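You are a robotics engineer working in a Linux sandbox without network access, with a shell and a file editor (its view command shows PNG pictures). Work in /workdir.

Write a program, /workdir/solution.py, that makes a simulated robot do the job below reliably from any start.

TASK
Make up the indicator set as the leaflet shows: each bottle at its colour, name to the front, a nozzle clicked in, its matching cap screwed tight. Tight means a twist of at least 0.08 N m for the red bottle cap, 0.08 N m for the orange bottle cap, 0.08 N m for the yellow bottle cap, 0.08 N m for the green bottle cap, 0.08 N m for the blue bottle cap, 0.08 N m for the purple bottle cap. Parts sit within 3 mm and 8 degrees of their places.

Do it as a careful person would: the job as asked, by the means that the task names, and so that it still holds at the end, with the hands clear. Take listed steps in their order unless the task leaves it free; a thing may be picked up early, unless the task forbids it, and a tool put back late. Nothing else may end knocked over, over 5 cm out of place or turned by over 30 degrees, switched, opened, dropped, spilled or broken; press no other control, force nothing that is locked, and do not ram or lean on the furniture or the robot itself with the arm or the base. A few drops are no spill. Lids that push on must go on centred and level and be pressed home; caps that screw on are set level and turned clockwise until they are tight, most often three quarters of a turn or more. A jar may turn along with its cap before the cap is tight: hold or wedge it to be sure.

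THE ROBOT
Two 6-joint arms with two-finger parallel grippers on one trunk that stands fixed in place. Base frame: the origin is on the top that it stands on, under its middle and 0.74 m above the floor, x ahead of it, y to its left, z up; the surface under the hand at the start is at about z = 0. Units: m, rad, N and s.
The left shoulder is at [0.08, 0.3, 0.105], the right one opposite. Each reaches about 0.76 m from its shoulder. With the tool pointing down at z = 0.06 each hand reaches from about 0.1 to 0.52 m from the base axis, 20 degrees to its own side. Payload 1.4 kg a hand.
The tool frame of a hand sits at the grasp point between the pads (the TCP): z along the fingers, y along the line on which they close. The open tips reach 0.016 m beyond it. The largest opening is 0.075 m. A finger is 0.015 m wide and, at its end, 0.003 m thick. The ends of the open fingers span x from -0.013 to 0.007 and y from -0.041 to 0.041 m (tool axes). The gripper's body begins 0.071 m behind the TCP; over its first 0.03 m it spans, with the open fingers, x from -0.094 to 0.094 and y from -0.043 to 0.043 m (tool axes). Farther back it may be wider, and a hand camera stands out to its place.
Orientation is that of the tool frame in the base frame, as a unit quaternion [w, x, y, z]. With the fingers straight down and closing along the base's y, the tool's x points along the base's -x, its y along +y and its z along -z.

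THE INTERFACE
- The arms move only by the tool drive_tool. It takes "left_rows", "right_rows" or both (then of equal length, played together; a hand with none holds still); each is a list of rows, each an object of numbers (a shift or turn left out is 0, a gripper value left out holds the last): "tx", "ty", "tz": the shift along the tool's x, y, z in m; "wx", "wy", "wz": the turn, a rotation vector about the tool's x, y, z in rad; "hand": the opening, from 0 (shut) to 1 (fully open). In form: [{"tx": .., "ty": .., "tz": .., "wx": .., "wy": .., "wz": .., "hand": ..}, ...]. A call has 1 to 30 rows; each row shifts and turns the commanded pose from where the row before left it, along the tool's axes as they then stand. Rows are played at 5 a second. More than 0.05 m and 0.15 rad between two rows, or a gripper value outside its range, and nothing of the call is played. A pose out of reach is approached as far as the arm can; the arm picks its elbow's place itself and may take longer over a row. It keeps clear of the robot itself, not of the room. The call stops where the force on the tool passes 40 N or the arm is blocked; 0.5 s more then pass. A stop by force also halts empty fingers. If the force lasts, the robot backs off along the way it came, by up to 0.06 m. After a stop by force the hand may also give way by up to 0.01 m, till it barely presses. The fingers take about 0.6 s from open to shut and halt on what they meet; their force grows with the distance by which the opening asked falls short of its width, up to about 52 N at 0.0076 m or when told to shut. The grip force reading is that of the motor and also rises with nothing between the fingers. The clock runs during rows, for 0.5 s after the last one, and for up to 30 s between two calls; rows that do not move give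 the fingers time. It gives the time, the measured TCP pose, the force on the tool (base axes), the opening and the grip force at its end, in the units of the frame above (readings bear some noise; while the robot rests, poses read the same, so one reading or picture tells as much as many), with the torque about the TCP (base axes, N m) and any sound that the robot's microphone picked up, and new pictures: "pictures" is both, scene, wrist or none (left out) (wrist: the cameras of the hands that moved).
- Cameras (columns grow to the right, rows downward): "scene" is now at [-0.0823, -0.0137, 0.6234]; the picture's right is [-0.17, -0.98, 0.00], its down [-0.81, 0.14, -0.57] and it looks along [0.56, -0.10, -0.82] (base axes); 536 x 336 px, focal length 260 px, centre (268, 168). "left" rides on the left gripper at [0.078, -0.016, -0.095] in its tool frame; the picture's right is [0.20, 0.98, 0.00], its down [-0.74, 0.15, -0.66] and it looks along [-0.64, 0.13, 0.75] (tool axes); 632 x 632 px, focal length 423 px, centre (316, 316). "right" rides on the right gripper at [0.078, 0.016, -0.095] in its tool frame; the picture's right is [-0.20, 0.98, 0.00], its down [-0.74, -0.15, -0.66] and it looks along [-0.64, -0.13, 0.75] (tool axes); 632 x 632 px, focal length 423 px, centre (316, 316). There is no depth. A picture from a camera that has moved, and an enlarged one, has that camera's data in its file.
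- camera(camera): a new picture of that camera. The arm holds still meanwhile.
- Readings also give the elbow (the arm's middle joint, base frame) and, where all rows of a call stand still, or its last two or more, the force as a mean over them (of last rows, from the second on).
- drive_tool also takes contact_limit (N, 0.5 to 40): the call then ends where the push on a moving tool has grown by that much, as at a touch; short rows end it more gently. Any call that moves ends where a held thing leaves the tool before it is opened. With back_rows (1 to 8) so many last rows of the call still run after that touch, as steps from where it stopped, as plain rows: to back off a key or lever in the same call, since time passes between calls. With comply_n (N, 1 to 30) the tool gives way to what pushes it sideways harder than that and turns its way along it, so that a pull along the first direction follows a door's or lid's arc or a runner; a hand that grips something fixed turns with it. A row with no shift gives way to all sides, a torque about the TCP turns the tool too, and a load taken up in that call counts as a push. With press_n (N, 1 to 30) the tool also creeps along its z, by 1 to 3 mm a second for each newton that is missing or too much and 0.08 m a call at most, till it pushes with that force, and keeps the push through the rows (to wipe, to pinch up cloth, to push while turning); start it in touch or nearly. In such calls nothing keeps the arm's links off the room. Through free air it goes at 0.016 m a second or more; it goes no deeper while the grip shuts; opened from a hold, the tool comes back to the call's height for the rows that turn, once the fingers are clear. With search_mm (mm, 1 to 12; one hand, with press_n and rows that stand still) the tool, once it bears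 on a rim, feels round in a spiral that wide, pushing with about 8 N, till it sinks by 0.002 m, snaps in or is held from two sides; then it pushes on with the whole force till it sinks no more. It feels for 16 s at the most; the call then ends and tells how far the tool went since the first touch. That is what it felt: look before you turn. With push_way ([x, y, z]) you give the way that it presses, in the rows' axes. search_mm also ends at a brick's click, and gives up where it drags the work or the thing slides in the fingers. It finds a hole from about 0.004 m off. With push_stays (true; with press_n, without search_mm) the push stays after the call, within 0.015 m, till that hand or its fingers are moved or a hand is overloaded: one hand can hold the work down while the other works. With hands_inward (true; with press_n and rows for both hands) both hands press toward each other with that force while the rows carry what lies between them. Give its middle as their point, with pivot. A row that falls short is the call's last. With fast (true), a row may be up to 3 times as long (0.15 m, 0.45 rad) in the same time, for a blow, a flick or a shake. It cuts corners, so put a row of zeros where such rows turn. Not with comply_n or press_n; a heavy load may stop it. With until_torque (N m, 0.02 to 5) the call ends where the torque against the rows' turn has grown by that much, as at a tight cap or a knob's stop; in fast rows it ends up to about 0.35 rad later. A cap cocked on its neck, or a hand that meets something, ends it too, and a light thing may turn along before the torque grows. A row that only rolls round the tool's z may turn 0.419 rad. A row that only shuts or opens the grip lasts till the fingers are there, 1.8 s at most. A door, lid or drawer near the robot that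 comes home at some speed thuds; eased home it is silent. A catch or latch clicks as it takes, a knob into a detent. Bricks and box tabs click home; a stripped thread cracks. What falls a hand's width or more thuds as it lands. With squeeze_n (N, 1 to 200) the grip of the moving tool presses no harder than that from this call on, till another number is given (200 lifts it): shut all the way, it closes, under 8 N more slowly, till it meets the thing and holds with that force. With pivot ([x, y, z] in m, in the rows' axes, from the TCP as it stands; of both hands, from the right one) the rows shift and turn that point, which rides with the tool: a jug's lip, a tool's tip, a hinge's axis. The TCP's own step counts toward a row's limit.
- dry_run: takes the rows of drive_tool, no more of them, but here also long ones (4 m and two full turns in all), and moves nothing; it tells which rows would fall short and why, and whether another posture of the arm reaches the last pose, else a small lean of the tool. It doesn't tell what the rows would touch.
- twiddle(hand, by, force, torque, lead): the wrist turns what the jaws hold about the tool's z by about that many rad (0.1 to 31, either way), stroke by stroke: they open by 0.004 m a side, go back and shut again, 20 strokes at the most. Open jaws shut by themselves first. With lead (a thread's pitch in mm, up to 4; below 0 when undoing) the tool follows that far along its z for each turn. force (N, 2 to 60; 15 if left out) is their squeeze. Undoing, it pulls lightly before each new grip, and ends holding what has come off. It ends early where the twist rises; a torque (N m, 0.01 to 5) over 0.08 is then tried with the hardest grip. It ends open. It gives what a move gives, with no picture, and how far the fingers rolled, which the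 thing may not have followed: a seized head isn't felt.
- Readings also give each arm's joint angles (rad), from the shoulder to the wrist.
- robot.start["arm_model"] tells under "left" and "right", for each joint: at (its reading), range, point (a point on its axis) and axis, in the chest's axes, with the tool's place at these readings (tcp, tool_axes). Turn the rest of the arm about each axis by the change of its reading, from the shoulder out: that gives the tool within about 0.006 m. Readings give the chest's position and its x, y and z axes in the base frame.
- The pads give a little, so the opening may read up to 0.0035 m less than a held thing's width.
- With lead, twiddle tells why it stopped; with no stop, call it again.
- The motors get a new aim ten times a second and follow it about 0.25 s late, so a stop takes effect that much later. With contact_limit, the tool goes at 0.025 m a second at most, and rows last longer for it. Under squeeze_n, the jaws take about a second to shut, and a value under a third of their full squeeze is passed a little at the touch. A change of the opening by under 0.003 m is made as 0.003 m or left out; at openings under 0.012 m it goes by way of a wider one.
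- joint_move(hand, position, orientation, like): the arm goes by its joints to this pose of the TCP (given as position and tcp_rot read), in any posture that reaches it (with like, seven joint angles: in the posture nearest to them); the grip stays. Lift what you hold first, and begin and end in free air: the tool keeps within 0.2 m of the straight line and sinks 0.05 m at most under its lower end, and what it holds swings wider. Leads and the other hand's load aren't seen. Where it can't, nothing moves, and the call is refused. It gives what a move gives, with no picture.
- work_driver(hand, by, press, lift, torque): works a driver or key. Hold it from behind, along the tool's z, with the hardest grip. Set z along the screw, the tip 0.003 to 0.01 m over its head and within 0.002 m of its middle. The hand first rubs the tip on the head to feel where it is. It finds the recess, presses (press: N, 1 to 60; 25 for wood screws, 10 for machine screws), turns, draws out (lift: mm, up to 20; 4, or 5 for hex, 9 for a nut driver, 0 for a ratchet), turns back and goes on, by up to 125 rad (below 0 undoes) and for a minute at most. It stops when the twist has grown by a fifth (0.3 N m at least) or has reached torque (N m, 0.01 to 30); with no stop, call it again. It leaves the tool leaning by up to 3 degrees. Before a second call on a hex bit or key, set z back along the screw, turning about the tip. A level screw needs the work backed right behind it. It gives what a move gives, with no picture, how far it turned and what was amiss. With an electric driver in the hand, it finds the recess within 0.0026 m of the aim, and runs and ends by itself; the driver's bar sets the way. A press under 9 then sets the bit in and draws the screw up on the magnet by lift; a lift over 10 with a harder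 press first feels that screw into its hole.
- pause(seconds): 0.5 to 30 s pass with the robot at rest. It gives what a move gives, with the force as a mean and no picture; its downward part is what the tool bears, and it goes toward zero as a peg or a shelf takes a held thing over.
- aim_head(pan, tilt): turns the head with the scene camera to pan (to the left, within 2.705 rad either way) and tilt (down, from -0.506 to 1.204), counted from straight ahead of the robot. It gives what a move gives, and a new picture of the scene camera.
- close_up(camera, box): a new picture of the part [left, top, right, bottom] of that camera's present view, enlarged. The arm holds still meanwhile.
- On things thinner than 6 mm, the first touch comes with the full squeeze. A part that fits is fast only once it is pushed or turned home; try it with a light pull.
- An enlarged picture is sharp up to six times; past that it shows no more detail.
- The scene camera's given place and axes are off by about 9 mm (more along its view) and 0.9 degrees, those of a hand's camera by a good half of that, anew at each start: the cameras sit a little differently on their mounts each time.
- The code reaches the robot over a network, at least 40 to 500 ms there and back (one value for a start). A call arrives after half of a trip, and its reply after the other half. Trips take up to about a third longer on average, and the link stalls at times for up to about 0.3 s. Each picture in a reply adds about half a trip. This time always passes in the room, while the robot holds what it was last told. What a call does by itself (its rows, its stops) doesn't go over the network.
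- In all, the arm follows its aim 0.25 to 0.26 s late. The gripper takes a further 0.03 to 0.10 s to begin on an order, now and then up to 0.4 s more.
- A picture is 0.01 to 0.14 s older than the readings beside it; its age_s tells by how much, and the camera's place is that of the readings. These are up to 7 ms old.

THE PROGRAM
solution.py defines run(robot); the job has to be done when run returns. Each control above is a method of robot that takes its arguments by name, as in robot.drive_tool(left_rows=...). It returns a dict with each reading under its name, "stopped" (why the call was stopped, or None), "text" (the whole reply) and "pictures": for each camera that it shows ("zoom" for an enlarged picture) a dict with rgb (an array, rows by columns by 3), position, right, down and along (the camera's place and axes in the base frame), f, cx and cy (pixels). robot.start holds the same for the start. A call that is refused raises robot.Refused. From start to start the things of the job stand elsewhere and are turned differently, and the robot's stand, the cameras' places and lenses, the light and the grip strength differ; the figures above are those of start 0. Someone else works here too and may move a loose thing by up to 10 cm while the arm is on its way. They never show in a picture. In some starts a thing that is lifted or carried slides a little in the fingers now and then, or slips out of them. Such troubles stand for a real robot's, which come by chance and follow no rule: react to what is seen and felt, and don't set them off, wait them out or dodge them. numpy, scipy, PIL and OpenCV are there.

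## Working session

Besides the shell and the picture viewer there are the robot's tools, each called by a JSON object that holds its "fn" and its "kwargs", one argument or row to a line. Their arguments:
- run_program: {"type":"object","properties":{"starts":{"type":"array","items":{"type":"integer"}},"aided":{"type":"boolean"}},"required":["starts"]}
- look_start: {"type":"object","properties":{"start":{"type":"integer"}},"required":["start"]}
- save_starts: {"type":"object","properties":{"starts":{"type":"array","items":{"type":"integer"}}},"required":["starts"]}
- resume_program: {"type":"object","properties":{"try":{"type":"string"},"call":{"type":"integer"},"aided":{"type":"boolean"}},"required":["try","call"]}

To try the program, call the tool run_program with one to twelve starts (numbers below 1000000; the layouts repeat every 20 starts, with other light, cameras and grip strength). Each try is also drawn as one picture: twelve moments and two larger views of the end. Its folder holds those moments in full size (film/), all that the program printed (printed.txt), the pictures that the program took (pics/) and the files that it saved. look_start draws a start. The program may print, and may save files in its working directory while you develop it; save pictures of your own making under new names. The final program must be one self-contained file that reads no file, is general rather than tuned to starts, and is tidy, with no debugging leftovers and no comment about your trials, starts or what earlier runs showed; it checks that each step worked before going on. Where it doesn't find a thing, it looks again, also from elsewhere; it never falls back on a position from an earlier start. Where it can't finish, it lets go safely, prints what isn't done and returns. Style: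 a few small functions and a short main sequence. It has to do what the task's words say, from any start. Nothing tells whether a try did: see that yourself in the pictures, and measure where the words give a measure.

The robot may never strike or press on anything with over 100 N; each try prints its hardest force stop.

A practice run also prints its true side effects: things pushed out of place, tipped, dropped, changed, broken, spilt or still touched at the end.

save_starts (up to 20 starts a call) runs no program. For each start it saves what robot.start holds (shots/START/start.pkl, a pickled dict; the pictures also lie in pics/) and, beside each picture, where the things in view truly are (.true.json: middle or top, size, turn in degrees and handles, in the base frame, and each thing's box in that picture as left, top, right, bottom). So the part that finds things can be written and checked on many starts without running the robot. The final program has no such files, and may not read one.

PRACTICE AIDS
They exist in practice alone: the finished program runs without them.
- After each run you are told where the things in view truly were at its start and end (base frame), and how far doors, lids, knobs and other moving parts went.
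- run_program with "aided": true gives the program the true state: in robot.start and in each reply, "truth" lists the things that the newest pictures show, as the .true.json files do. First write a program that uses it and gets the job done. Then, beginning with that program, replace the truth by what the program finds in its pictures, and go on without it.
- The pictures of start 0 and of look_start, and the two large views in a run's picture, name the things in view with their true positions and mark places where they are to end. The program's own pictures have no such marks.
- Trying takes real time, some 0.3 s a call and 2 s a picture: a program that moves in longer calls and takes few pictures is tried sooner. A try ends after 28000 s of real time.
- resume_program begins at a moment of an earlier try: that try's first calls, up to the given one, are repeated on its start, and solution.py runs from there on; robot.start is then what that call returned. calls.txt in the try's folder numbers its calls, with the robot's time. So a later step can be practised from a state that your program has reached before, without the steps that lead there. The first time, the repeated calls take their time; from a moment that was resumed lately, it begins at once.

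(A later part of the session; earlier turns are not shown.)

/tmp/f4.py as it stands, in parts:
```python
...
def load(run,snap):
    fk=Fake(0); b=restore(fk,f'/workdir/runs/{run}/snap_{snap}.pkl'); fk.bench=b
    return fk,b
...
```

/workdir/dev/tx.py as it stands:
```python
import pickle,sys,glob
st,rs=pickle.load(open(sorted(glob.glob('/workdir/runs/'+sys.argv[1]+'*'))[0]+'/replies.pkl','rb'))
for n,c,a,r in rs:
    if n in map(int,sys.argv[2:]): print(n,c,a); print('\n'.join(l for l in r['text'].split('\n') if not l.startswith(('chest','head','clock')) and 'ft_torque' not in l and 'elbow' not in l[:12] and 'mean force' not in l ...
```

{"fn": "run_program", "kwargs": {
  "starts": [80,88,83,84,90,96]
}}

```text
start 80: the program ran to its end; ended at 1928 s after 909 calls; force stops 0; side effects: none; picture: runs/031_start80/film.png
truly, at the start (base frame, m): red dropper bottle middle [0.351, 0.166, 0.038], turned -161.0 degrees; orange dropper bottle middle [0.151, 0.127, 0.038], turned -91.0 degrees; yellow dropper bottle middle [0.416, 0.215, 0.038], turned -77.0 degrees; green dropper bottle middle [0.165, 0.272, 0.038], turned -65.0 degrees; blue dropper bottle middle [0.467, 0.047, 0.038], turned -82.0 degrees; purple dropper bottle middle [0.284, 0.093, 0.038], turned -66.0 degrees; red bottle cap middle [0.176, -0.466, 0.02], turned -98.0 degrees; dropper nozzle middle [0.324, -0.323, 0.024], turned -93.0 degrees; purple bottle cap middle [0.369, -0.417, 0.013], turned 86.0 degrees; leaflet middle [0.516, -0.205, 0.133], turned -93.0 degrees; nozzle block middle [0.33, -0.21, 0.008], turned -93.0 degrees
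truly, at the end (base frame, m): red dropper bottle middle [0.23, -0.017, 0.043], turned -90.0 degrees; orange dropper bottle middle [0.23, -0.075, 0.043], turned -89.0 degrees; yellow dropper bottle middle [0.23, -0.133, 0.043], turned -88.0 degrees; green dropper bottle middle [0.23, -0.191, 0.043], turned -90.0 degrees; blue dropper bottle middle [0.23, -0.249, 0.043], turned -89.0 degrees; purple dropper bottle middle [0.23, -0.307, 0.043], turned -90.0 degrees; red bottle cap middle [0.23, -0.017, 0.089], turned -54.0 degrees; orange bottle cap middle [0.23, -0.075, 0.089], turned -55.0 degrees; yellow bottle cap middle [0.23, -0.133, 0.089], turned 12.0 degrees; dropper nozzle middle [0.23, -0.075, 0.089], turned -91.0 degrees; green bottle cap middle [0.23, -0.191, 0.089], turned -151.0 degrees; dropper nozzle middle [0.23, -0.017, 0.089], turned -122.0 degrees; blue bottle cap middle [0.23, -0.249, 0.089], turned -92.0 degrees; purple bottle cap middle [0.23, -0.307, 0.089], turned -106.0 degrees; nozzle block middle [0.322, -0.215, 0.008], turned -92.0 degrees; leaflet middle [0.516, -0.205, 0.133], turned -93.0 degrees
Trouble at green: the green bottle cannot be got down to the table.
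Trouble at yellow: the nozzle does not go into its place.
Trouble at yellow: the yellow cap cannot be gripped where it is.
Trouble at green: the green cap has slipped out of the fingers.
Trouble at yellow: the right arm was stopped on its way.
The indicator set is made up.
calls 909 clock 1927.8 real 2309 cpu 192

start 88: the program ran to its end; ended at 1393 s after 706 calls; force stops 0; side effects: none; picture: runs/031_start88/film.png
truly, at the start (base frame, m): red dropper bottle middle [0.505, 0.169, 0.038], turned -69.0 degrees; orange dropper bottle middle [0.193, 0.09, 0.038], turned -114.0 degrees; yellow dropper bottle middle [0.274, 0.393, 0.038], turned -97.0 degrees; green dropper bottle middle [0.202, 0.322, 0.038], turned -67.0 degrees; blue dropper bottle middle [0.369, 0.248, 0.038], turned -104.0 degrees; purple dropper bottle middle [0.229, 0.244, 0.038], turned -102.0 degrees; dropper nozzle middle [0.331, 0.043, 0.024], turned -89.0 degrees; dropper nozzle middle [0.332, -0.002, 0.024], turned -89.0 degrees; orange bottle cap middle [0.431, -0.408, 0.02], turned -97.0 degrees; dropper nozzle middle [0.333, -0.047, 0.024], turned -89.0 degrees; yellow bottle cap middle [0.21, -0.328, 0.02], turned -120.0 degrees; dropper nozzle middle [0.334, -0.092, 0.024], turned -89.0 degrees; dropper nozzle middle [0.335, -0.137, 0.024], turned -89.0 degrees; blue bottle cap middle [0.283, -0.305, 0.02], turned -110.0 degrees; dropper nozzle middle [0.401, -0.222, 0.008], turned 15.0 degrees; purple bottle cap middle [0.428, -0.322, 0.02], turned -77.0 degrees
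truly, at the end (base frame, m): red dropper bottle middle [0.28, 0.083, 0.043], turned -88.0 degrees; orange dropper bottle middle [0.28, 0.025, 0.043], turned -89.0 degrees; yellow dropper bottle middle [0.28, -0.033, 0.043], turned -88.0 degrees; green dropper bottle middle [0.28, -0.091, 0.043], turned -89.0 degrees; blue dropper bottle middle [0.28, -0.149, 0.043], turned -89.0 degrees; purple dropper bottle middle [0.28, -0.207, 0.043], turned -88.0 degrees; dropper nozzle middle [0.28, 0.083, 0.089], turned -105.0 degrees; red bottle cap middle [0.28, 0.083, 0.089], turned 15.0 degrees; dropper nozzle middle [0.28, -0.091, 0.089], turned -58.0 degrees; orange bottle cap middle [0.28, 0.025, 0.089], turned -109.0 degrees; dropper nozzle middle [0.28, -0.207, 0.089], turned -103.0 degrees; yellow bottle cap middle [0.28, -0.033, 0.089], turned -73.0 degrees; dropper nozzle middle [0.28, -0.033, 0.089], turned -132.0 degrees; green bottle cap middle [0.28, -0.091, 0.089], turned -9.0 degrees; dropper nozzle middle [0.28, -0.149, 0.089], turned -88.0 degrees; blue bottle cap middle [0.28, -0.149, 0.089], turned -95.0 degrees
The indicator set is made up.
calls 706 clock 1392.6 real 1944 cpu 95

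start 83: the program ran to its end; ended at 1442 s after 745 calls; force stops 0; side effects: none; picture: runs/031_start83/film.png
truly, at the start (base frame, m): red dropper bottle middle [0.367, 0.215, 0.038], turned -99.0 degrees; orange dropper bottle middle [0.248, 0.148, 0.038], turned 143.0 degrees; yellow dropper bottle middle [0.451, 0.322, 0.038], turned -64.0 degrees; green dropper bottle middle [0.182, 0.239, 0.038], turned -88.0 degrees; blue dropper bottle middle [0.51, 0.08, 0.038], turned 134.0 degrees; purple dropper bottle middle [0.363, 0.109, 0.038], turned -68.0 degrees; orange bottle cap middle [0.392, -0.451, 0.013], turned 121.0 degrees; yellow bottle cap middle [0.232, -0.308, 0.02], turned -106.0 degrees; dropper nozzle middle [0.409, -0.176, 0.024], turned -91.0 degrees; green bottle cap middle [0.47, -0.506, 0.02], turned -116.0 degrees; dropper nozzle middle [0.409, -0.221, 0.024], turned -91.0 degrees; blue bottle cap middle [0.303, -0.41, 0.013], turned -173.0 degrees; dropper nozzle middle [0.408, -0.266, 0.024], turned -91.0 degrees; purple bottle cap middle [0.421, -0.343, 0.02], turned -115.0 degrees; leaflet middle [0.562, -0.238, 0.133], turned -87.0 degrees; nozzle block middle [0.41, -0.154, 0.008], turned -91.0 degrees
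truly, at the end (base frame, m): red dropper bottle middle [0.28, 0.033, 0.043], turned -89.0 degrees; orange dropper bottle middle [0.28, -0.025, 0.043], turned -89.0 degrees; yellow dropper bottle middle [0.28, -0.083, 0.043], turned -88.0 degrees; green dropper bottle middle [0.28, -0.141, 0.043], turned -92.0 degrees; blue dropper bottle middle [0.28, -0.199, 0.043], turned -89.0 degrees; purple dropper bottle middle [0.28, -0.257, 0.043], turned -89.0 degrees; dropper nozzle middle [0.28, 0.033, 0.088], turned 94.0 degrees; red bottle cap middle [0.28, 0.033, 0.089], turned 27.0 degrees; dropper nozzle middle [0.28, -0.257, 0.089], turned -32.0 degrees; orange bottle cap middle [0.28, -0.025, 0.089], turned 120.0 degrees; dropper nozzle middle [0.28, -0.199, 0.089], turned -16.0 degrees; yellow bottle cap middle [0.28, -0.083, 0.089], turned 2.0 degrees; dropper nozzle middle [0.28, -0.025, 0.089], turned -58.0 degrees; green bottle cap middle [0.28, -0.141, 0.089], turned -68.0 degrees; dropper nozzle middle [0.28, -0.141, 0.089], turned -1.0 degrees; blue bottle cap middle [0.28, -0.199, 0.089], turned 142.0 degrees
The indicator set is made up.
calls 745 clock 1441.6 real 1833 cpu 93

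start 84: the program ran to its end; ended at 1492 s after 790 calls; force stops 0; side effects: none; picture: runs/031_start84/film.png
truly, at the start (base frame, m): red dropper bottle middle [0.462, 0.232, 0.038], turned -84.0 degrees; orange dropper bottle middle [0.254, 0.213, 0.038], turned -93.0 degrees; yellow dropper bottle middle [0.377, 0.348, 0.038], turned -62.0 degrees; green dropper bottle middle [0.266, 0.402, 0.038], turned 66.0 degrees; blue dropper bottle middle [0.312, 0.202, 0.038], turned -84.0 degrees; purple dropper bottle middle [0.353, 0.29, 0.038], turned -114.0 degrees; red bottle cap middle [0.192, -0.456, 0.02], turned -53.0 degrees; orange bottle cap middle [0.411, -0.386, 0.02], turned -94.0 degrees; yellow bottle cap middle [0.279, -0.307, 0.013], turned -129.0 degrees; dropper nozzle middle [0.396, -0.218, 0.008], turned -40.0 degrees; purple bottle cap middle [0.34, -0.272, 0.02], turned -85.0 degrees; leaflet middle [0.554, -0.141, 0.133], turned -90.0 degrees; nozzle block middle [0.4, -0.062, 0.008], turned -90.0 degrees
truly, at the end (base frame, m): red dropper bottle middle [0.28, 0.083, 0.043], turned -89.0 degrees; orange dropper bottle middle [0.28, 0.025, 0.043], turned -88.0 degrees; yellow dropper bottle middle [0.28, -0.033, 0.043], turned -89.0 degrees; green dropper bottle middle [0.28, -0.091, 0.043], turned -90.0 degrees; blue dropper bottle middle [0.28, -0.149, 0.043], turned -88.0 degrees; purple dropper bottle middle [0.28, -0.207, 0.043], turned -88.0 degrees; dropper nozzle middle [0.28, -0.033, 0.089], turned 6.0 degrees; red bottle cap middle [0.28, 0.083, 0.089], turned 80.0 degrees; dropper nozzle middle [0.28, 0.025, 0.088], turned -91.0 degrees; orange bottle cap middle [0.28, 0.025, 0.089], turned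 -2.0 degrees; dropper nozzle middle [0.28, -0.091, 0.089], turned 2.0 degrees; yellow bottle cap middle [0.28, -0.033, 0.089], turned 154.0 degrees; dropper nozzle middle [0.28, -0.207, 0.088], turned -134.0 degrees; green bottle cap middle [0.28, -0.091, 0.089], turned -60.0 degrees; dropper nozzle middle [0.28, -0.149, 0.089], turned -115.0 degrees; blue bottle cap middle [0.28, -0.149, 0.089], turned 179.0 degrees
The indicator set is made up.
calls 790 clock 1491.6 real 1977 cpu 117

start 90: the program ran to its end; ended at 2045 s after 892 calls; force stops 0; side effects: none; picture: runs/031_start90/film.png
truly, at the start (base frame, m): red dropper bottle middle [0.354, 0.223, 0.038], turned 130.0 degrees; orange dropper bottle middle [0.182, 0.183, 0.038], turned -73.0 degrees; yellow dropper bottle middle [0.4, 0.283, 0.038], turned -86.0 degrees; green dropper bottle middle [0.222, 0.279, 0.038], turned -90.0 degrees; blue dropper bottle middle [0.317, 0.154, 0.038], turned -112.0 degrees; purple dropper bottle middle [0.255, 0.224, 0.038], turned -93.0 degrees; red bottle cap middle [0.143, -0.527, 0.02], turned -71.0 degrees; orange bottle cap middle [0.49, -0.302, 0.02], turned -68.0 degrees; yellow bottle cap middle [0.167, -0.237, 0.02], turned -90.0 degrees; green bottle cap middle [0.418, -0.382, 0.013], turned 140.0 degrees; blue bottle cap middle [0.155, -0.451, 0.013], turned 118.0 degrees; dropper nozzle middle [0.344, -0.261, 0.008], turned -171.0 degrees; purple bottle cap middle [0.26, -0.395, 0.02], turned -116.0 degrees; nozzle block middle [0.325, -0.057, 0.008], turned -107.0 degrees; leaflet middle [0.519, -0.004, 0.133], turned -93.0 degrees
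truly, at the end (base frame, m): red dropper bottle middle [0.23, 0.033, 0.043], turned -89.0 degrees; orange dropper bottle middle [0.23, -0.025, 0.043], turned -88.0 degrees; yellow dropper bottle middle [0.23, -0.083, 0.043], turned -91.0 degrees; green dropper bottle middle [0.23, -0.141, 0.043], turned -88.0 degrees; blue dropper bottle middle [0.23, -0.199, 0.043], turned -89.0 degrees; purple dropper bottle middle [0.23, -0.257, 0.043], turned -91.0 degrees; dropper nozzle middle [0.23, 0.033, 0.089], turned 95.0 degrees; red bottle cap middle [0.23, 0.033, 0.089], turned 69.0 degrees; dropper nozzle middle [0.23, -0.025, 0.089], turned -71.0 degrees; orange bottle cap middle [0.23, -0.025, 0.089], turned -52.0 degrees; dropper nozzle middle [0.23, -0.141, 0.089], turned -106.0 degrees; yellow bottle cap middle [0.23, -0.083, 0.089], turned -171.0 degrees; dropper nozzle middle [0.23, -0.083, 0.089], turned -107.0 degrees; green bottle cap middle [0.23, -0.141, 0.089], turned -107.0 degrees; dropper nozzle middle [0.23, -0.199, 0.089], turned -118.0 degrees; blue bottle cap middle [0.23, -0.199, 0.089], turned 167.0 degrees
Trouble at orange: the nozzle is not where it was.
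The indicator set is made up.
calls 892 clock 2044.7 real 2390 cpu 177

start 96: the program ran to its end; ended at 1715 s after 825 calls; force stops 0; side effects: none; picture: runs/031_start96/film.png
truly, at the start (base frame, m): red dropper bottle middle [0.368, 0.139, 0.038], turned -96.0 degrees; orange dropper bottle middle [0.262, 0.063, 0.038], turned -67.0 degrees; yellow dropper bottle middle [0.27, 0.297, 0.038], turned -95.0 degrees; green dropper bottle middle [0.128, 0.225, 0.038], turned -103.0 degrees; blue dropper bottle middle [0.353, 0.088, 0.038], turned 88.0 degrees; purple dropper bottle middle [0.229, 0.13, 0.038], turned 179.0 degrees; orange bottle cap middle [0.325, -0.438, 0.02], turned -91.0 degrees; yellow bottle cap middle [0.217, -0.384, 0.02], turned -85.0 degrees; green bottle cap middle [0.165, -0.373, 0.013], turned -161.0 degrees; dropper nozzle middle [0.267, -0.18, 0.024], turned -91.0 degrees; blue bottle cap middle [0.208, -0.429, 0.013], turned -170.0 degrees; dropper nozzle middle [0.266, -0.225, 0.024], turned -91.0 degrees; purple bottle cap middle [0.296, -0.332, 0.02], turned -94.0 degrees; leaflet middle [0.45, -0.185, 0.133], turned -87.0 degrees; nozzle block middle [0.269, -0.113, 0.008], turned -91.0 degrees
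truly, at the end (base frame, m): red dropper bottle middle [0.18, 0.033, 0.043], turned -89.0 degrees; orange dropper bottle middle [0.18, -0.025, 0.043], turned -89.0 degrees; yellow dropper bottle middle [0.18, -0.083, 0.043], turned -88.0 degrees; green dropper bottle middle [0.18, -0.141, 0.043], turned -89.0 degrees; blue dropper bottle middle [0.18, -0.199, 0.043], turned -90.0 degrees; purple dropper bottle middle [0.18, -0.257, 0.043], turned -88.0 degrees; dropper nozzle middle [0.18, 0.033, 0.089], turned -72.0 degrees; red bottle cap middle [0.18, 0.033, 0.089], turned -58.0 degrees; dropper nozzle middle [0.18, -0.083, 0.089], turned -103.0 degrees; orange bottle cap middle [0.18, -0.025, 0.089], turned -11.0 degrees; dropper nozzle middle [0.18, -0.025, 0.089], turned -120.0 degrees; yellow bottle cap middle [0.18, -0.083, 0.089], turned -100.0 degrees; dropper nozzle middle [0.18, -0.141, 0.089], turned -91.0 degrees; green bottle cap middle [0.18, -0.141, 0.089], turned 0.0 degrees; dropper nozzle middle [0.18, -0.199, 0.089], turned -91.0 degrees; blue bottle cap middle [0.18, -0.199, 0.089], turned 179.0 degrees
Trouble at green: the green bottle lies otherwise than it seemed.
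Trouble at orange: the orange cap lies otherwise than it seemed.
Trouble at green: the green cap has slipped out of the fingers.
The indicator set is made up.
calls 825 clock 1715.3 real 2182 cpu 117
```

```bash
cd /workdir && for s in 80 90 96; do echo == $s; grep -n "FAIL" runs/031_start$s/log.txt | cut -c1-170; done; cat dev/lg.sh dev/ev.sh; for s in 80 88 83 84 90 96; do python3 - <<E
import pickle
st,rs=pickle.load(open('/workdir/runs/031_start$s/replies.pkl','rb'))
print($s,[(n,r.get('heard')) for n,c,o,r in rs if r.get('heard') and 'snap' not in str(r.get('heard'))], 'snaps',sum('snap' in str(r.get('heard')) for n,c,o,r in rs),'searches',sum(o.get('press_n',0)>=25 for n,c,o,r in rs))
E
done
```

```text
== 80
219:[ 197  408.6   584]     FAIL put_down the green bottle cannot be got down to the table
220:[ 197  408.6   584]    FAIL set_in the green bottle cannot be got down to the table
221:[ 197  408.6   584]   FAIL rack_bottle the green bottle cannot be got down to the table
458:[ 382  796.9  1096]    FAIL set_in the nozzle does not go into its place
459:[ 382  796.9  1096]   FAIL fit_nozzle the nozzle does not go into its place
667:[ 580 1203.6  1580]     FAIL draw_clear the yellow cap cannot be gripped where it is
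668:[ 580 1203.6  1580]    FAIL set_in the yellow cap cannot be gripped where it is
669:[ 580 1203.6  1580]   FAIL screw_cap the yellow cap cannot be gripped where it is
703:[ 606 1261.4  1650]      FAIL bring the green cap has slipped out of the fingers
704:[ 606 1261.4  1650]     FAIL put_down the green cap has slipped out of the fingers
705:[ 606 1261.4  1650]    FAIL set_in the green cap has slipped out of the fingers
706:[ 606 1261.4  1650]   FAIL screw_cap the green cap has slipped out of the fingers
854:[ 750 1569.5  2009]     FAIL draw_clear the right arm was stopped on its way
855:[ 750 1569.5  2009]    FAIL set_in the right arm was stopped on its way
856:[ 750 1569.5  2009]   FAIL screw_cap the right arm was stopped on its way
== 90
443:[ 363  819.4  1113]     FAIL pick the nozzle is not where it was
444:[ 363  819.4  1113]    FAIL set_in the nozzle is not where it was
445:[ 363  819.4  1113]   FAIL fit_nozzle the nozzle is not where it was
== 96
144:[ 130  249.0   392]     FAIL pick the green bottle lies otherwise than it seemed
145:[ 130  249.0   392]    FAIL set_in the green bottle lies otherwise than it seemed
146:[ 130  249.0   392]   FAIL rack_bottle the green bottle lies otherwise than it seemed
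503:[ 416  838.4  1183]     FAIL pick the orange cap lies otherwise than it seemed
504:[ 416  838.4  1183]    FAIL set_in the orange cap lies otherwise than it seemed
505:[ 416  838.4  1183]   FAIL screw_cap the orange cap lies otherwise than it seemed
592:[ 498 1022.0  1405]      FAIL lower the green cap has slipped out of the fingers
593:[ 498 1022.0  1405]     FAIL put_down the green cap has slipped out of the fingers
594:[ 498 1022.0  1405]    FAIL set_in the green cap has slipped out of the fingers
595:[ 498 1022.0  1405]   FAIL screw_cap the green cap has slipped out of the fingers
#!/bin/sh
# lg.sh run from to [keep]
f=$(ls -d /workdir/runs/$1* | head -1)/log.txt
awk -v a=$2 -v b=$3 '{n=substr($0,2,4)+0} /^\[/{p=(n>=a&&n<=b)} p' $f | grep -v -E "${4:-calib|travel|settle|observe| lower$| bring$| release$}" | sed -E 's/^\[ *([0-9]+) +([0-9.]+) +[0-9]+\] +/\1 /; s/stopped in row/row/; s/\((left|right) hand\): //; s/the force on the tool changed.*\{/TOUCH {/; s/drive_tool //; s/call //; s/the (left|right) tool went since the first touch/went/; s/, .stops so far.: [0-9]+//; s/stop:  \{\}//; s/contact_limit/cl/' | cut -c1-${W:-220}
#!/bin/sh
# ev.sh RUN from to : events
grep -E "DROP|FAIL (rack_b|fit_noz|screw_cap)|NEW|block way|draw_clear$" runs/$1/log.txt | sed -E 's/^\[ *([0-9]+) +[0-9.]+ +[0-9]+\] +/\1 /; s/observe cpu [0-9.]+ //; s/[a-z ]+ [0-9]+\.[0-9];//g; s/ LOST \[\]//; s/FAIL [a-z_]+ /FAIL /' | cut -c1-170 | awk -v a=${2:-60} -v b=${3:-9999} '$1>a && $1<b'
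80 [] snaps 6 searches 9
88 [] snaps 6 searches 7
83 [] snaps 6 searches 6
84 [] snaps 6 searches 6
90 [] snaps 6 searches 6
96 [] snaps 6 searches 7
```

View /workdir/runs/031_start80/film.png

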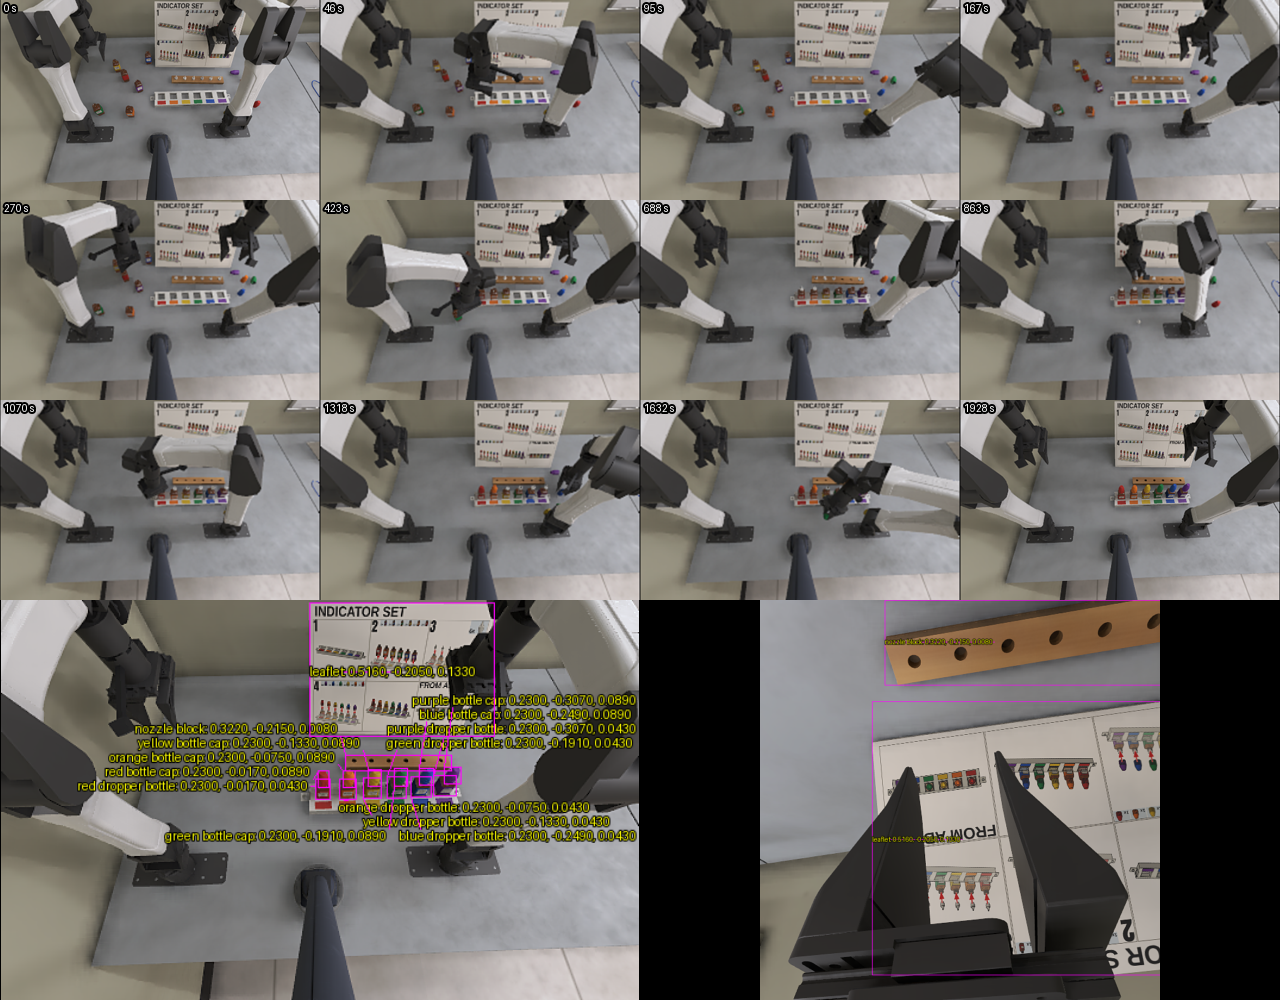

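```bash
cd /workdir && W=200 sh dev/lg.sh 031_start80 186 206 'XXX' ; echo; W=230 sh dev/lg.sh 031_start80 352 390 'travel|calib'
```

```text
186 travel left 1 [ -1. -23. 129.  80.   3. -24.] [2.1 -1.1 -0.4 | -0.5 -0.1 -0.8] cpu 0.0
187 observe cpu 0.9 green bottle 3.0 LOST []
188 settle 1 [4.4 -0.3 -0.7 | -0.5 0.1 -1.0] -> [0.9 0.5 0.4 | 0.1 -0.1 0.0]
189 left {'cl': 8} tool (158.0,270.4,51.2 h-155 l170.0) w47.6 F [0.7, -0.1, 0.6] g 0.1 
190 settle 1 [-2.1 0.7 1.6 | 0.1 0.1 0.1] -> [-0.5 0.7 0.1 | -0.1 0.2 0.1]
191 left {'squeeze_n': 25} tool (160.1,270.6,49.5 h-155 l169.8) w31.3 F [0.7, -0.6, 0.1] g 25.9 
192 put_down
192 bring
194 travel left 2 [ -76.   20.   85.   66.    9. -105.] [0.3 -3.8 1.8 | -0.5 -0.4 -0.3] cpu 0.3
195 calib left 14 jump [-0.8 -0.1 0.0 | 0.2 0.1 -0.2] resid [-0.6 -0.2 0.1 | 0.2 0.1 -0.2] sd [0.65 0.73 0.8  0.24 0.3  0.23]
195 hold [ 0.  0. -0. -0. -0.  0.] foot [0.0 0.0 0.0 | -0.0 -0.0 -0.0] score 0.34 shown 0.61
195 observe cpu 0.7 nozzle 0.0; nozzle 0.0 LOST []
195 lower
196 settle 1 [-0.1 -3.6 0.0 | -0.2 -0.1 -0.5] -> [-0.5 -1.1 -3.7 | 0.4 0.0 -0.1]
197 left {'cl': 5} tool (96.4,-92.0,66.4 h-150 l169.6) w31.3 F [0.1, 0.7, -1.4] g 21.6 stop: row 10 TOUCH {}
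197 FAIL put_down the green bottle cannot be got down to the table
197 FAIL set_in the green bottle cannot be got down to the table
197 FAIL rack_bottle the green bottle cannot be got down to the table
197 recover
198 put_down
198 bring
200 travel left 2 [-71.   7. 103.  76.   2.  -9.] [-0.6 0.5 3.5 | -0.3 -0.0 0.7] cpu 1.5
201 hold [-0.  0.  0. -0.  0.  0.] foot [0.0 0.0 0.0 | 0.0 0.0 -0.0] score 0.26 shown 0.57
201 observe cpu 0.8 purple bottle 4.2 LOST []
201 lower
201 settle 0 [-0.4 0.3 0.0 | -0.3 -0.0 0.8] -> [-0.4 0.3 0.0 | -0.3 -0.0 0.8]
202 left {'cl': 5} tool (127.7,92.9,67.8 h120 l169.8) w31.3 F [0.9, -0.5, 0.5] g 22.1 stop: row 11 TOUCH {}
202 release
204 rack_bottle 4
204 set_in blue bottle
204 plan blue bottle (464.7,35.6,0.0 h10 l0.0) [ 2.1 -0.3  0.  -1.6] left cost 6.13 (463.4,42.6,43.8 h100 l130.0) spot (100.0,-90.0,0.0 h-30 l0.0) cpu 0.6
204 pick blue bottle
206 travel left 2 [-23.  22.  92.  28.  39.  45.] [-0.3 -1.1 2.0 | 0.0 0.3 -0.1] cpu 0.0

355 settle 5 [-1.3 -0.4 -0.1 | 0.1 -0.0 0.0] -> [-0.7 -0.3 0.0 | -0.1 0.2 0.2]
356 right {'squeeze_n': 35} tool (314.3,-327.0,33.6 h178 l179.8) w13.9 F [-1.0, 0.7, 2.9] g 31.4 
357 bring
360 hold [  3.7   0.    3.3   0.  -18.3   0. ] foot [3.1 3.1 -2.0 | 12.8 -13.0 0.1] score 0.83 shown 0.44
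362 hold [-0.2 -0.  -0.3  0.   0.6 -0. ] foot [-0.0 0.0 0.3 | 0.6 0.2 0.0] score 0.64 shown 0.74
362 feel_in 4
362 lower
362 settle 0 [-0.6 -0.8 0.0 | 0.4 -0.3 0.8] -> [-0.6 -0.8 0.0 | 0.4 -0.3 0.8]
363 right {'cl': 5} tool (227.2,-141.0,115.2 h104 l162.0) w13.6 F [-1.1, 0.2, -0.3] g 31.4 
364 settle 1 [0.2 -1.1 2.1 | 0.4 -0.1 -0.4] -> [0.0 -0.7 -0.7 | 0.2 0.3 -0.4]
365 right {'cl': 5} tool (227.2,-137.0,105.9 h104 l161.1) w13.6 F [1.2, 0.1, 1.0] g 31.6 stop: row 7 TOUCH {}
366 right {'search_mm': 4, 'press_n': 25} tool (226.7,-135.0,104.5 h105 l159.9) w13.6 F [1.1, -4.8, 8.7] g 31.1 stop:  {'went': [-0.0008, 0.0005, -0.0003]}
367 bring
369 hold [-0.3  0.  -0.5 -0.   0.3 -0. ] foot [0.1 -0.3 0.4 | 0.3 0.1 -0.0] score 0.77 shown 0.46
369 feel_in 7
369 lower
369 settle 0 [2.3 0.5 0.0 | -0.6 0.3 -0.2] -> [2.3 0.5 0.0 | -0.6 0.3 -0.2]
370 right {'cl': 5} tool (226.0,-139.7,115.6 h105 l162.6) w13.6 F [1.0, 0.1, 0.7] g 31.2 
371 settle 1 [-0.8 -0.2 2.8 | 0.0 -0.2 0.3] -> [0.2 -0.4 0.4 | 0.2 -0.3 -0.0]
372 right {'cl': 5} tool (227.5,-137.8,105.3 h104 l161.7) w13.6 F [-0.1, -0.8, 0.2] g 31.8 stop: row 7 TOUCH {}
373 right {'search_mm': 7, 'press_n': 25} tool (231.4,-142.1,103.9 h105 l158.5) w13.6 F [-0.4, -0.3, 7.8] g 30.6 stop:  {'went': [0.0033, -0.0046, -0.0004]}
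374 bring
376 hold [-0.1 -0.  -0.1  0.   0.6  0. ] foot [-0.1 0.1 0.1 | 0.6 0.2 -0.0] score 0.79 shown 0.48
376 feel_in 7
376 lower
376 settle 0 [0.6 0.6 0.0 | 0.0 0.3 -0.0] -> [0.6 0.6 0.0 | 0.0 0.3 -0.0]
377 right {'cl': 5} tool (229.9,-139.8,117.6 h105 l163.1) w13.6 F [-0.3, -0.4, 0.1] g 31.2 
379 settle 2 [3.0 -0.6 4.8 | 0.3 -0.3 -0.1] -> [0.3 -0.3 -0.6 | 0.1 0.1 -0.2]
380 right {'cl': 5} tool (226.7,-136.9,104.5 h105 l162.3) w13.6 F [-2.1, -2.4, 0.6] g 31.3 stop: row 7 TOUCH {}
381 right {'search_mm': 7, 'press_n': 25} tool (230.4,-141.6,103.6 h105 l159.4) w13.6 F [-1.7, -0.7, 6.9] g 31.3 stop:  {'went': [0.0032, -0.0043, 0.0002]}
382 FAIL set_in the nozzle does not go into its place
382 FAIL fit_nozzle the nozzle does not go into its place
382 recover
382 put_down
382 bring
385 hold [-0.1 -0.  -0.1  0.  -0.5  0. ] foot [0.2 0.3 0.2 | 0.4 -0.3 -0.0] score 0.93 shown 0.48
385 observe cpu 0.9 nozzle 2.8 LOST []
385 lower
386 settle 1 [3.6 4.3 0.0 | 0.9 -0.9 -0.2] -> [0.8 1.2 -1.0 | 0.1 -0.2 0.3]
387 right {'cl': 5} tool (96.2,-95.4,37.9 h-119 l177.4) w13.6 F [0.3, 0.4, 0.4] g 31.5 
388 settle 1 [-2.0 -2.3 1.1 | -0.3 0.1 0.5] -> [-1.9 -1.2 -0.7 | -0.3 0.1 0.2]
389 right {'cl': 5} tool (96.8,-92.3,26.4 h-120 l177.7) w13.6 F [0.0, -0.2, 0.3] g 31.5 stop: row 5 TOUCH {}
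389 release
```

```bash
cd /workdir && W=220 sh dev/lg.sh 031_start80 578 612 'calib' ; echo; W=230 sh dev/lg.sh 031_start80 742 800 'calib|settle'; python3 dev/tx.py 031_start80 750
```

```text
580 SNAP screw_cap1
580 screw_cap 2
580 set_in yellow cap
580 plan yellow cap (133.7,-320.6,0.0 h-4 l0.0) [0. 0. 0. 0.] left cost inf (127.4,-320.1,6.6 h-4 l45.0) spot None cpu 0.5
580 draw_clear yellow cap
580 FAIL draw_clear the yellow cap cannot be gripped where it is
580 FAIL set_in the yellow cap cannot be gripped where it is
580 FAIL screw_cap the yellow cap cannot be gripped where it is
580 recover
580 screw_cap 3
580 set_in green cap
580 plan green cap (291.3,-499.7,12.5 h-24 l90.0) [0. 0. 0. 0.] right cost 6.87 (303.1,-505.0,21.5 h156 l180.0) spot (177.3,-440.0,12.5 h-150 l90.0) cpu 1.7
580 pick green cap
582 travel right 2 [-36.  21.  90.  69.   3. -11.] [1.3 0.5 2.3 | -0.0 0.0 -0.1] cpu 0.0
583 observe cpu 0.6 green cap 0.3; purple cap 1.3 LOST []
583 settle 0 [1.3 1.0 2.4 | -0.1 0.1 0.2] -> [1.3 1.0 2.4 | -0.1 0.1 0.2]
584 right {'cl': 4} tool (302.5,-504.3,18.0 h155 l179.9) w40.6 F [1.4, -0.9, 0.9] g 0.2 stop: row 16 TOUCH {}
587 settle 3 [-0.2 0.2 -5.5 | -0.1 0.1 -0.2] -> [-0.2 -0.6 -0.2 | 0.2 0.1 -0.1]
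588 right {'squeeze_n': 30} tool (302.8,-505.9,22.9 h156 l179.9) w24.1 F [-2.0, 0.6, 0.3] g 30.6 
589 put_down
589 bring
591 travel right 2 [-65. -20. 130.  69.   3.  86.] [-2.7 1.9 -0.2 | 0.2 0.5 -0.0] cpu 0.1
592 hold [ 0. -0.  0. -0.  0.  0.] foot [0.0 0.0 0.0 | -0.0 -0.0 -0.0] score 0.43 shown 0.51
592 observe cpu 0.4  LOST []
592 lower
593 settle 1 [-2.7 1.7 0.0 | 0.2 0.6 -0.1] -> [-0.6 0.4 0.5 | -0.1 -0.1 -0.1]
594 right {'cl': 5} tool (166.1,-447.4,32.0 h30 l179.8) w24.1 F [0.1, 0.2, 0.3] g 30.2 
594 settle 0 [0.7 -0.5 1.1 | -0.1 -0.1 -0.1] -> [0.7 -0.5 1.1 | -0.1 -0.1 -0.1]
595 right {'cl': 5} tool (165.6,-446.9,25.4 h30 l179.8) w24.1 F [-0.4, -0.7, 0.6] g 30.5 stop: row 5 TOUCH {}
595 release
597 plan green cap (177.6,-440.1,12.5 h-150 l90.0) [0. 0. 0. 0.] right cost 4.83 (161.8,-449.1,19.9 h30 l145.0) spot (100.0,-120.0,2.0 h120 l15.0) cpu 1.7
597 pick green cap
599 travel right 2 [-90.  -2. 131.  71. -26.  56.] [1.8 -2.5 2.0 | -0.9 -0.3 0.2] cpu 0.0
600 observe cpu 0.4 yellow cap 3.0; green cap 2.5; blue cap 2.6 LOST []
600 settle 0 [2.4 0.1 1.9 | -0.9 -0.2 0.6] -> [2.4 0.1 1.9 | -0.9 -0.2 0.6]
601 right {'cl': 4} tool (162.8,-449.4,20.8 h30 l144.2) w40.0 F [-0.7, -0.1, 0.9] g 0.0 stop: row 15 TOUCH {}
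603 settle 2 [1.1 2.3 -3.7 | 0.5 -0.7 0.3] -> [-0.1 -0.0 -0.6 | -0.1 -0.1 0.1]
604 right {'squeeze_n': 30} tool (161.5,-452.3,20.5 h30 l145.2) w23.8 F [0.7, 1.0, 0.0] g 30.6 
605 right {} tool (160.8,-450.7,80.3 h29 l145.0) w6.4 F [-0.1, -0.5, -1.4] g 0.2 stop: row 6 the held thing left the tool; the commanded  {}
605 put_down
605 bring
606 FAIL bring the green cap has slipped out of the fingers
606 FAIL put_down the green cap has slipped out of the fingers
606 FAIL set_in the green cap has slipped out of the fingers
606 FAIL screw_cap the green cap has slipped out of the fingers
606 recover
607 screw_cap 4
607 set_in blue cap
608 travel right 1 [-26.  -6. 109.  67.   6.  20.] [2.9 -2.7 3.8 | -0.7 -1.3 0.2] cpu 0.0
609 observe cpu 0.6 blue cap 1.4; purple cap 1.4 LOST []
610 travel right 1 [-22.  -5. 108.  68.   9.  39.] [-1.6 0.8 -1.9 | 0.3 0.7 0.6] cpu 0.0
611 observe cpu 0.8 blue cap 0.3; purple cap 0.5 LOST []
612 travel right 1 [ 0. -6. 92. 83.  0.  0.] [1.9 -1.6 -2.0 | -0.3 0.4 -1.3] cpu 0.0

744 right {'squeeze_n': 30} tool (224.5,-311.5,92.6 h-106 l169.7) w24.1 F [0.1, 0.3, -0.1] g 30.6 
745 right {'until_torque': 0.2, 'press_n': 3} tool (224.4,-311.1,92.3 h-109 l169.9) w24.1 F [0.5, 0.3, 0.3] g 31.0 stop: row 3 the torque grew by the amount asked; the com {}
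745 stroke 26 (np.int64(0), True) [0.5 -0.4 -0.6 | 0.1 -0.1 -3.3]
749 SNAP screw_cap5
749 screw_cap 2
749 set_in yellow cap
749 plan yellow cap (132.9,-318.3,0.0 h-4 l0.0) [0. 0. 0. 0.] left cost inf (126.6,-317.9,6.6 h-4 l45.0) spot None cpu 0.2
749 draw_clear yellow cap
750 FAIL draw_clear the right arm was stopped on its way
750 FAIL set_in the right arm was stopped on its way
750 FAIL screw_cap the right arm was stopped on its way
750 recover
751 screw_cap 3
751 set_in green cap
751 plan green cap (158.3,-413.9,11.7 h71 l87.8) [0. 0. 0. 0.] right cost 8.18 (161.5,-404.8,20.6 h71 l157.8) spot (207.3,-440.0,12.5 h-150 l90.0) cpu 1.0
751 pick green cap
753 travel right 2 [-68.  -5. 127.  75. -11.  40.] [-1.0 -0.2 3.6 | -0.1 -0.1 0.1] cpu 0.1
754 observe cpu 0.2 yellow cap 1.2; green cap 3.1 LOST []
756 right {'cl': 4} tool (159.5,-402.5,20.6 h69 l157.5) w41.2 F [-1.0, -0.7, 1.0] g 0.4 stop: row 15 TOUCH {}
759 right {'squeeze_n': 30} tool (159.5,-403.9,21.1 h69 l157.9) w24.1 F [0.0, -0.9, -0.4] g 30.4 
760 put_down
760 bring
762 travel right 2 [-21.   1. 120.  72.  19. -48.] [2.2 -3.1 2.5 | -0.8 -0.7 -0.4] cpu 0.0
763 hold [-0.4  0.1  1.3 -0.  -4.2  0.1] foot [0.4 0.3 -0.7 | 2.0 -3.6 -0.0] score 1.00 shown 0.56
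763 observe cpu 0.1  LOST []
763 lower
765 right {'cl': 5} tool (201.7,-445.5,33.9 h-150 l155.5) w24.1 F [0.5, 0.3, 0.0] g 30.1 
766 right {'cl': 5} tool (200.6,-445.0,24.2 h-150 l155.5) w24.1 F [0.7, 0.5, 0.2] g 29.7 stop: row 6 TOUCH {}
766 release
768 plan green cap (208.3,-440.5,12.5 h-150 l90.0) [0. 0. 0. 0.] right cost 4.81 (192.5,-449.5,19.9 h30 l145.0) spot (100.0,-120.0,2.0 h120 l15.0) cpu 1.0
768 pick green cap
770 travel right 2 [-82.  -3. 132.  66. -29.  65.] [0.9 -1.5 4.4 | -0.5 0.1 -0.2] cpu 0.1
771 observe cpu 0.2 yellow cap 0.0; green cap 9.8 LOST []
773 right {'cl': 4} tool (190.6,-440.4,20.4 h30 l144.5) w40.0 F [-1.0, 0.2, 0.5] g 0.0 stop: row 15 TOUCH {}
776 right {'squeeze_n': 30} tool (189.2,-441.6,20.6 h30 l145.3) w23.8 F [-0.7, -0.9, 0.5] g 30.8 
777 put_down
777 bring
779 travel right 2 [ 55. -35. 142.  54. -35. -57.] [7.3 -3.4 1.5 | -0.2 -1.0 -0.2] cpu 0.3
780 hold [ 0.  0.  0. -0. -0. -0.] foot [0.0 0.0 0.0 | 0.0 0.0 -0.0] score 0.45 shown 0.44
780 observe cpu 0.1  LOST []
780 lower
782 right {'cl': 5} tool (99.1,-117.3,31.9 h-59 l139.6) w23.8 F [-0.1, -0.9, 0.6] g 30.6 
784 right {'cl': 5} tool (100.6,-123.4,25.1 h-60 l140.0) w23.8 F [0.2, -0.9, 0.0] g 30.6 stop: row 5 TOUCH {}
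784 release
786 plan green cap (99.1,-121.0,0.0 h120 l0.0) [0. 0. 0. 0.] right cost 0.35 (99.1,-121.0,22.0 h-105 l180.0) spot None cpu 0.0
786 pick green cap
788 travel right 2 [ 77.  -8. 122.  66.   1.   3.] [0.2 -0.6 1.5 | -0.2 0.2 0.1] cpu 0.0
789 observe cpu 0.2 green cap 0.7 LOST []
790 right {'cl': 4} tool (98.6,-121.7,19.2 h-106 l179.6) w39.7 F [-0.2, -0.4, -0.5] g 0.0 stop: row 16 TOUCH {}
793 right {'squeeze_n': 30} tool (98.6,-121.3,23.9 h-106 l179.8) w24.1 F [-1.2, -1.5, -0.7] g 30.9 
794 bring
796 travel right 2 [ 33.  -5. 103.  82.   2.   4.] [0.5 -3.0 1.1 | -0.2 -0.7 -0.0] cpu 0.0
797 hold [-0.6  0.1 -0.4  0.1 -2.2  0. ] foot [1.3 0.8 0.4 | 1.0 -2.0 0.0] score 0.95 shown 0.47
797 feel_in 4
797 lower
799 right {'cl': 5} tool (225.2,-193.8,114.1 h-151 l177.9) w24.1 F [0.8, 0.0, 1.1] g 30.7 
750 drive_tool {}
left_position: [0.2971, 0.2992, 0.2061]
left_tcp_rot: [0.1, 0.0, 0.995, -0.002]
left_ft_force: [-0.7, -0.5, 0.1]
left_gripper_width: 0.0473
left_grip_force: 0.1
left_joint angles: [0.0, -0.098, 0.0, 1.576, 1.464, 1.567, 0.0]
right_position: [0.1414, -0.3248, 0.0904]
right_tcp_rot: [-0.208, 0.396, 0.888, 0.108]
right_ft_force: [-1.0, 0.6, 0.7]
right_gripper_width: 0.0331
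right_grip_force: 0.1
right_joint angles: [-0.628, -0.131, 0.0, 2.272, 1.457, 1.45, 0.183]
right hand out of reach, approached as far as the arm can: row 17 (row 17: the arm would meet the robot's body; short by 0.002 m and 0.07 rad)
right joints allow a turn about the tool's z of: [0.0, -0.175]
```

```bash
cd /workdir && W=220 sh dev/lg.sh 031_start80 825 872 'calib' ; echo; W=220 sh dev/lg.sh 031_start96 486 500 'calib'; python3 dev/tx.py 031_start96 497 498 | grep -v "^left"; python3 dev/tx.py 031_start80 605 | grep -v "^left"
```

```text
825 right {'squeeze_n': 30} tool (224.8,-192.4,93.5 h-45 l179.9) w23.8 F [-1.1, -1.4, -0.3] g 30.1 
826 right {'until_torque': 0.2, 'press_n': 3} tool (224.2,-194.0,91.5 h98 l179.8) w23.8 F [1.4, 0.5, 3.5] g 29.6 
826 stroke 30 (np.int64(29), False) [-1.1 -0.7 -1.5 | -0.2 0.2 0.5]
829 settle 1 [1.7 1.4 -0.8 | 0.1 -0.3 -0.6] -> [0.2 -0.4 -0.2 | -0.2 -0.0 -0.2]
830 right {'squeeze_n': 30} tool (224.7,-193.4,92.9 h-45 l179.9) w24.1 F [-0.5, -0.2, 0.7] g 30.3 
831 right {'until_torque': 0.2, 'press_n': 3} tool (224.4,-192.6,91.0 h98 l179.5) w24.1 F [-1.2, -0.3, 3.0] g 30.5 
831 stroke 30 (np.int64(29), False) [-0.9 0.6 -2.0 | -0.2 0.5 0.9]
834 settle 1 [2.5 -0.4 -1.1 | -0.1 -0.4 -1.1] -> [0.4 0.2 -0.7 | -0.1 -0.2 -0.1]
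835 right {'squeeze_n': 30} tool (224.9,-193.1,92.2 h-45 l180.0) w23.8 F [0.6, 0.5, 1.3] g 30.4 
836 right {'until_torque': 0.2, 'press_n': 3} tool (224.5,-194.2,91.5 h-118 l179.7) w24.1 F [-1.0, 0.6, 1.3] g 31.1 stop: row 11 the torque grew by the amount asked; the co {}
836 stroke 30 (np.int64(10), True) [-0.9 -1.0 -1.5 | -0.3 0.0 3.0]
839 settle 1 [1.8 -0.3 0.6 | 0.3 -0.4 -0.9] -> [0.4 -0.0 0.7 | 0.0 -0.0 -0.1]
840 right {'squeeze_n': 30} tool (225.7,-193.3,93.6 h-45 l179.9) w23.8 F [-0.6, 1.2, 0.8] g 31.0 
841 right {'until_torque': 0.2, 'press_n': 3} tool (226.0,-193.2,93.6 h-48 l179.6) w23.5 F [0.0, -0.3, 0.3] g 29.7 stop: row 3 the torque grew by the amount asked; the com {}
841 stroke 30 (np.int64(0), True) [0.6 0.1 0.6 | -0.4 -0.1 -2.1]
845 SNAP screw_cap3
845 screw_cap 2
845 set_in yellow cap
845 plan yellow cap (132.4,-319.4,0.0 h-3 l0.0) [0. 0. 0. 0.] left cost inf (126.1,-319.1,6.6 h-3 l45.0) spot None cpu 0.4
845 draw_clear yellow cap
847 travel right 2 [-31.  -4. 130.  84.  -4.  14.] [0.1 -2.3 1.3 | -0.8 -0.5 0.7] cpu 0.7
848 observe cpu 0.1 yellow cap 2.9 LOST []
848 settle 0 [-0.1 0.5 1.1 | -0.9 -0.5 0.2] -> [-0.1 0.5 1.1 | -0.9 -0.5 0.2]
849 right {'cl': 8} tool (137.4,-323.9,28.6 h136 l149.9) w32.8 F [-0.1, -0.4, 2.4] g 0.0 
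855 settle 6 [0.5 1.2 0.8 | 0.3 -0.2 -0.2] -> [-0.9 0.6 0.5 | 0.1 0.1 -0.1]
856 right {'squeeze_n': 30} tool (136.8,-324.7,27.6 h136 l150.0) w23.8 F [0.2, -0.5, 1.8] g 30.1 
857 right {'cl': 8} tool (161.7,-411.0,28.0 h136 l150.7) w23.8 F [-1.1, 0.4, 0.3] g 30.9 
857 release
860 travel right 1 [-49. -24. 121.  83.   3. -62.] [0.3 -1.3 3.4 | -0.4 -0.2 -0.2] cpu 0.0
861 observe cpu 0.3 yellow cap NEW (159.2,-409.4,-0.0 h1 l0.0) LOST []
861 plan yellow cap (159.2,-409.4,-0.0 h1 l0.0) [0. 0. 0. 0.] right cost 0.43 (159.2,-409.4,22.0 h91 l180.0) spot None cpu 0.1
861 pick yellow cap
862 travel right 1 [-54. -19. 130.  69.   3.  37.] [-0.0 0.8 0.9 | -0.1 0.0 0.7] cpu 0.0
863 observe cpu 0.2 yellow cap 0.5 LOST []
863 settle 0 [0.3 1.6 0.9 | 0.1 0.0 0.8] -> [0.3 1.6 0.9 | 0.1 0.0 0.8]
864 right {'cl': 4} tool (158.8,-407.8,18.3 h91 l179.7) w40.9 F [0.2, -1.1, 0.3] g 0.1 stop: row 16 TOUCH {}
866 settle 2 [-0.4 0.9 -5.9 | -0.2 -0.2 0.1] -> [-0.2 -0.5 -0.5 | 0.1 -0.1 -0.2]
867 right {'squeeze_n': 30} tool (158.7,-409.2,21.7 h90 l179.8) w24.1 F [0.1, 0.8, -0.5] g 30.5 
868 bring
870 travel right 2 [40.  2. 97. 81.  2. 27.] [-0.7 0.8 2.0 | 0.6 -0.3 -0.4] cpu 0.1
871 hold [ 0.1  0.   0.4  0.1 -1.7 -0. ] foot [0.6 0.1 -0.4 | 0.4 -1.7 -0.0] score 1.00 shown 0.47
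871 feel_in 4
871 lower
872 settle 1 [-0.9 1.0 0.0 | 1.1 -1.8 -0.2] -> [-0.4 1.0 -0.6 | -0.2 -0.2 0.2]

486 plan green cap (146.4,-439.7,12.5 h-150 l90.0) [0. 0. 0. 0.] right cost 4.97 (131.2,-448.4,20.3 h30 l150.0) spot (280.0,-420.0,2.0 h-30 l15.0) cpu 1.5
486 pick green cap
488 travel right 2 [-96.  -4. 130.  74. -22.  50.] [0.4 -0.1 0.6 | -0.1 0.2 0.3] cpu 0.1
489 observe cpu 0.5 green cap 2.4; blue cap 1.5 LOST []
489 settle 0 [-1.5 -1.4 0.5 | -0.2 0.2 0.7] -> [-1.5 -1.4 0.5 | -0.2 0.2 0.7]
490 right {'cl': 4} tool (132.8,-447.9,20.5 h29 l149.8) w40.0 F [-0.7, -0.1, -0.3] g 0.1 stop: row 15 TOUCH {}
492 settle 2 [-1.0 -1.0 -3.7 | 0.2 -0.1 -0.1] -> [-0.0 -0.5 -0.5 | -0.3 -0.2 -0.2]
493 right {'squeeze_n': 30} tool (134.0,-445.8,20.7 h29 l149.8) w24.2 F [-0.7, -0.3, -0.4] g 30.5 
494 put_down
494 bring
496 travel right 2 [-26. -35. 148.  23.   4.   3.] [0.5 -1.2 4.9 | -0.5 -0.3 0.2] cpu 0.3
497 hold [ 0. -0. -0.  0.  0. -0.] foot [0.0 0.0 0.0 | 0.0 0.0 -0.0] score 0.42 shown 0.42
497 observe cpu 0.7 orange cap 4.2 LOST []
497 lower
497 settle 0 [0.7 -1.5 0.0 | -0.5 -0.4 0.2] -> [0.7 -1.5 0.0 | -0.5 -0.4 0.2]
498 right {'cl': 5} tool (277.6,-419.6,67.1 h151 l134.5) w0.0 F [0.2, 0.3, 1.3] g 24.7 stop: row 4 the held thing left the tool; the commanded  {}
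498 FAIL lower the green cap has slipped out of the fingers
498 FAIL put_down the green cap has slipped out of the fingers
498 FAIL set_in the green cap has slipped out of the fingers
498 FAIL screw_cap the green cap has slipped out of the fingers
498 recover
500 screw_cap 4
500 set_in blue cap
497 drive_tool {'pictures': 'wrist'}
right_position: [0.285, -0.4183, 0.082]
right_tcp_rot: [0.365, 0.235, 0.894, -0.106]
right_ft_force: [-0.2, 0.3, 0.6]
right_gripper_width: 0.0242
right_grip_force: 30.1
right_joint angles: [-0.447, -0.618, 0.0, 2.574, 0.407, 1.637, 0.04]
right joints allow a turn about the tool's z of: [2.094, -2.269]

498 drive_tool {'contact_limit': 5}
right_position: [0.2849, -0.4181, 0.0635]
right_tcp_rot: [0.364, 0.233, 0.896, -0.106]
right_ft_force: [0.2, 0.3, 1.3]
right_gripper_width: 0.0
right_grip_force: 24.7
right_joint angles: [-0.447, -0.597, 0.0, 2.639, 0.325, 1.637, 0.037]
right joints allow a turn about the tool's z of: [2.094, -2.269]
stopped in row 4 (right hand): the held thing left the tool; the commanded pose is now the measured one

605 drive_tool {}
right_position: [0.1647, -0.4475, 0.0799]
right_tcp_rot: [-0.091, 0.931, 0.236, 0.263]
right_ft_force: [-0.1, -0.5, -1.4]
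right_gripper_width: 0.0064
right_grip_force: 0.2
right_joint angles: [-1.583, -0.047, 0.0, 2.274, 1.255, 1.114, 0.981]
right joints allow a turn about the tool's z of: [1.047, -3.316]
stopped in row 6 (right hand): the held thing left the tool; the commanded pose is now the measured one
```

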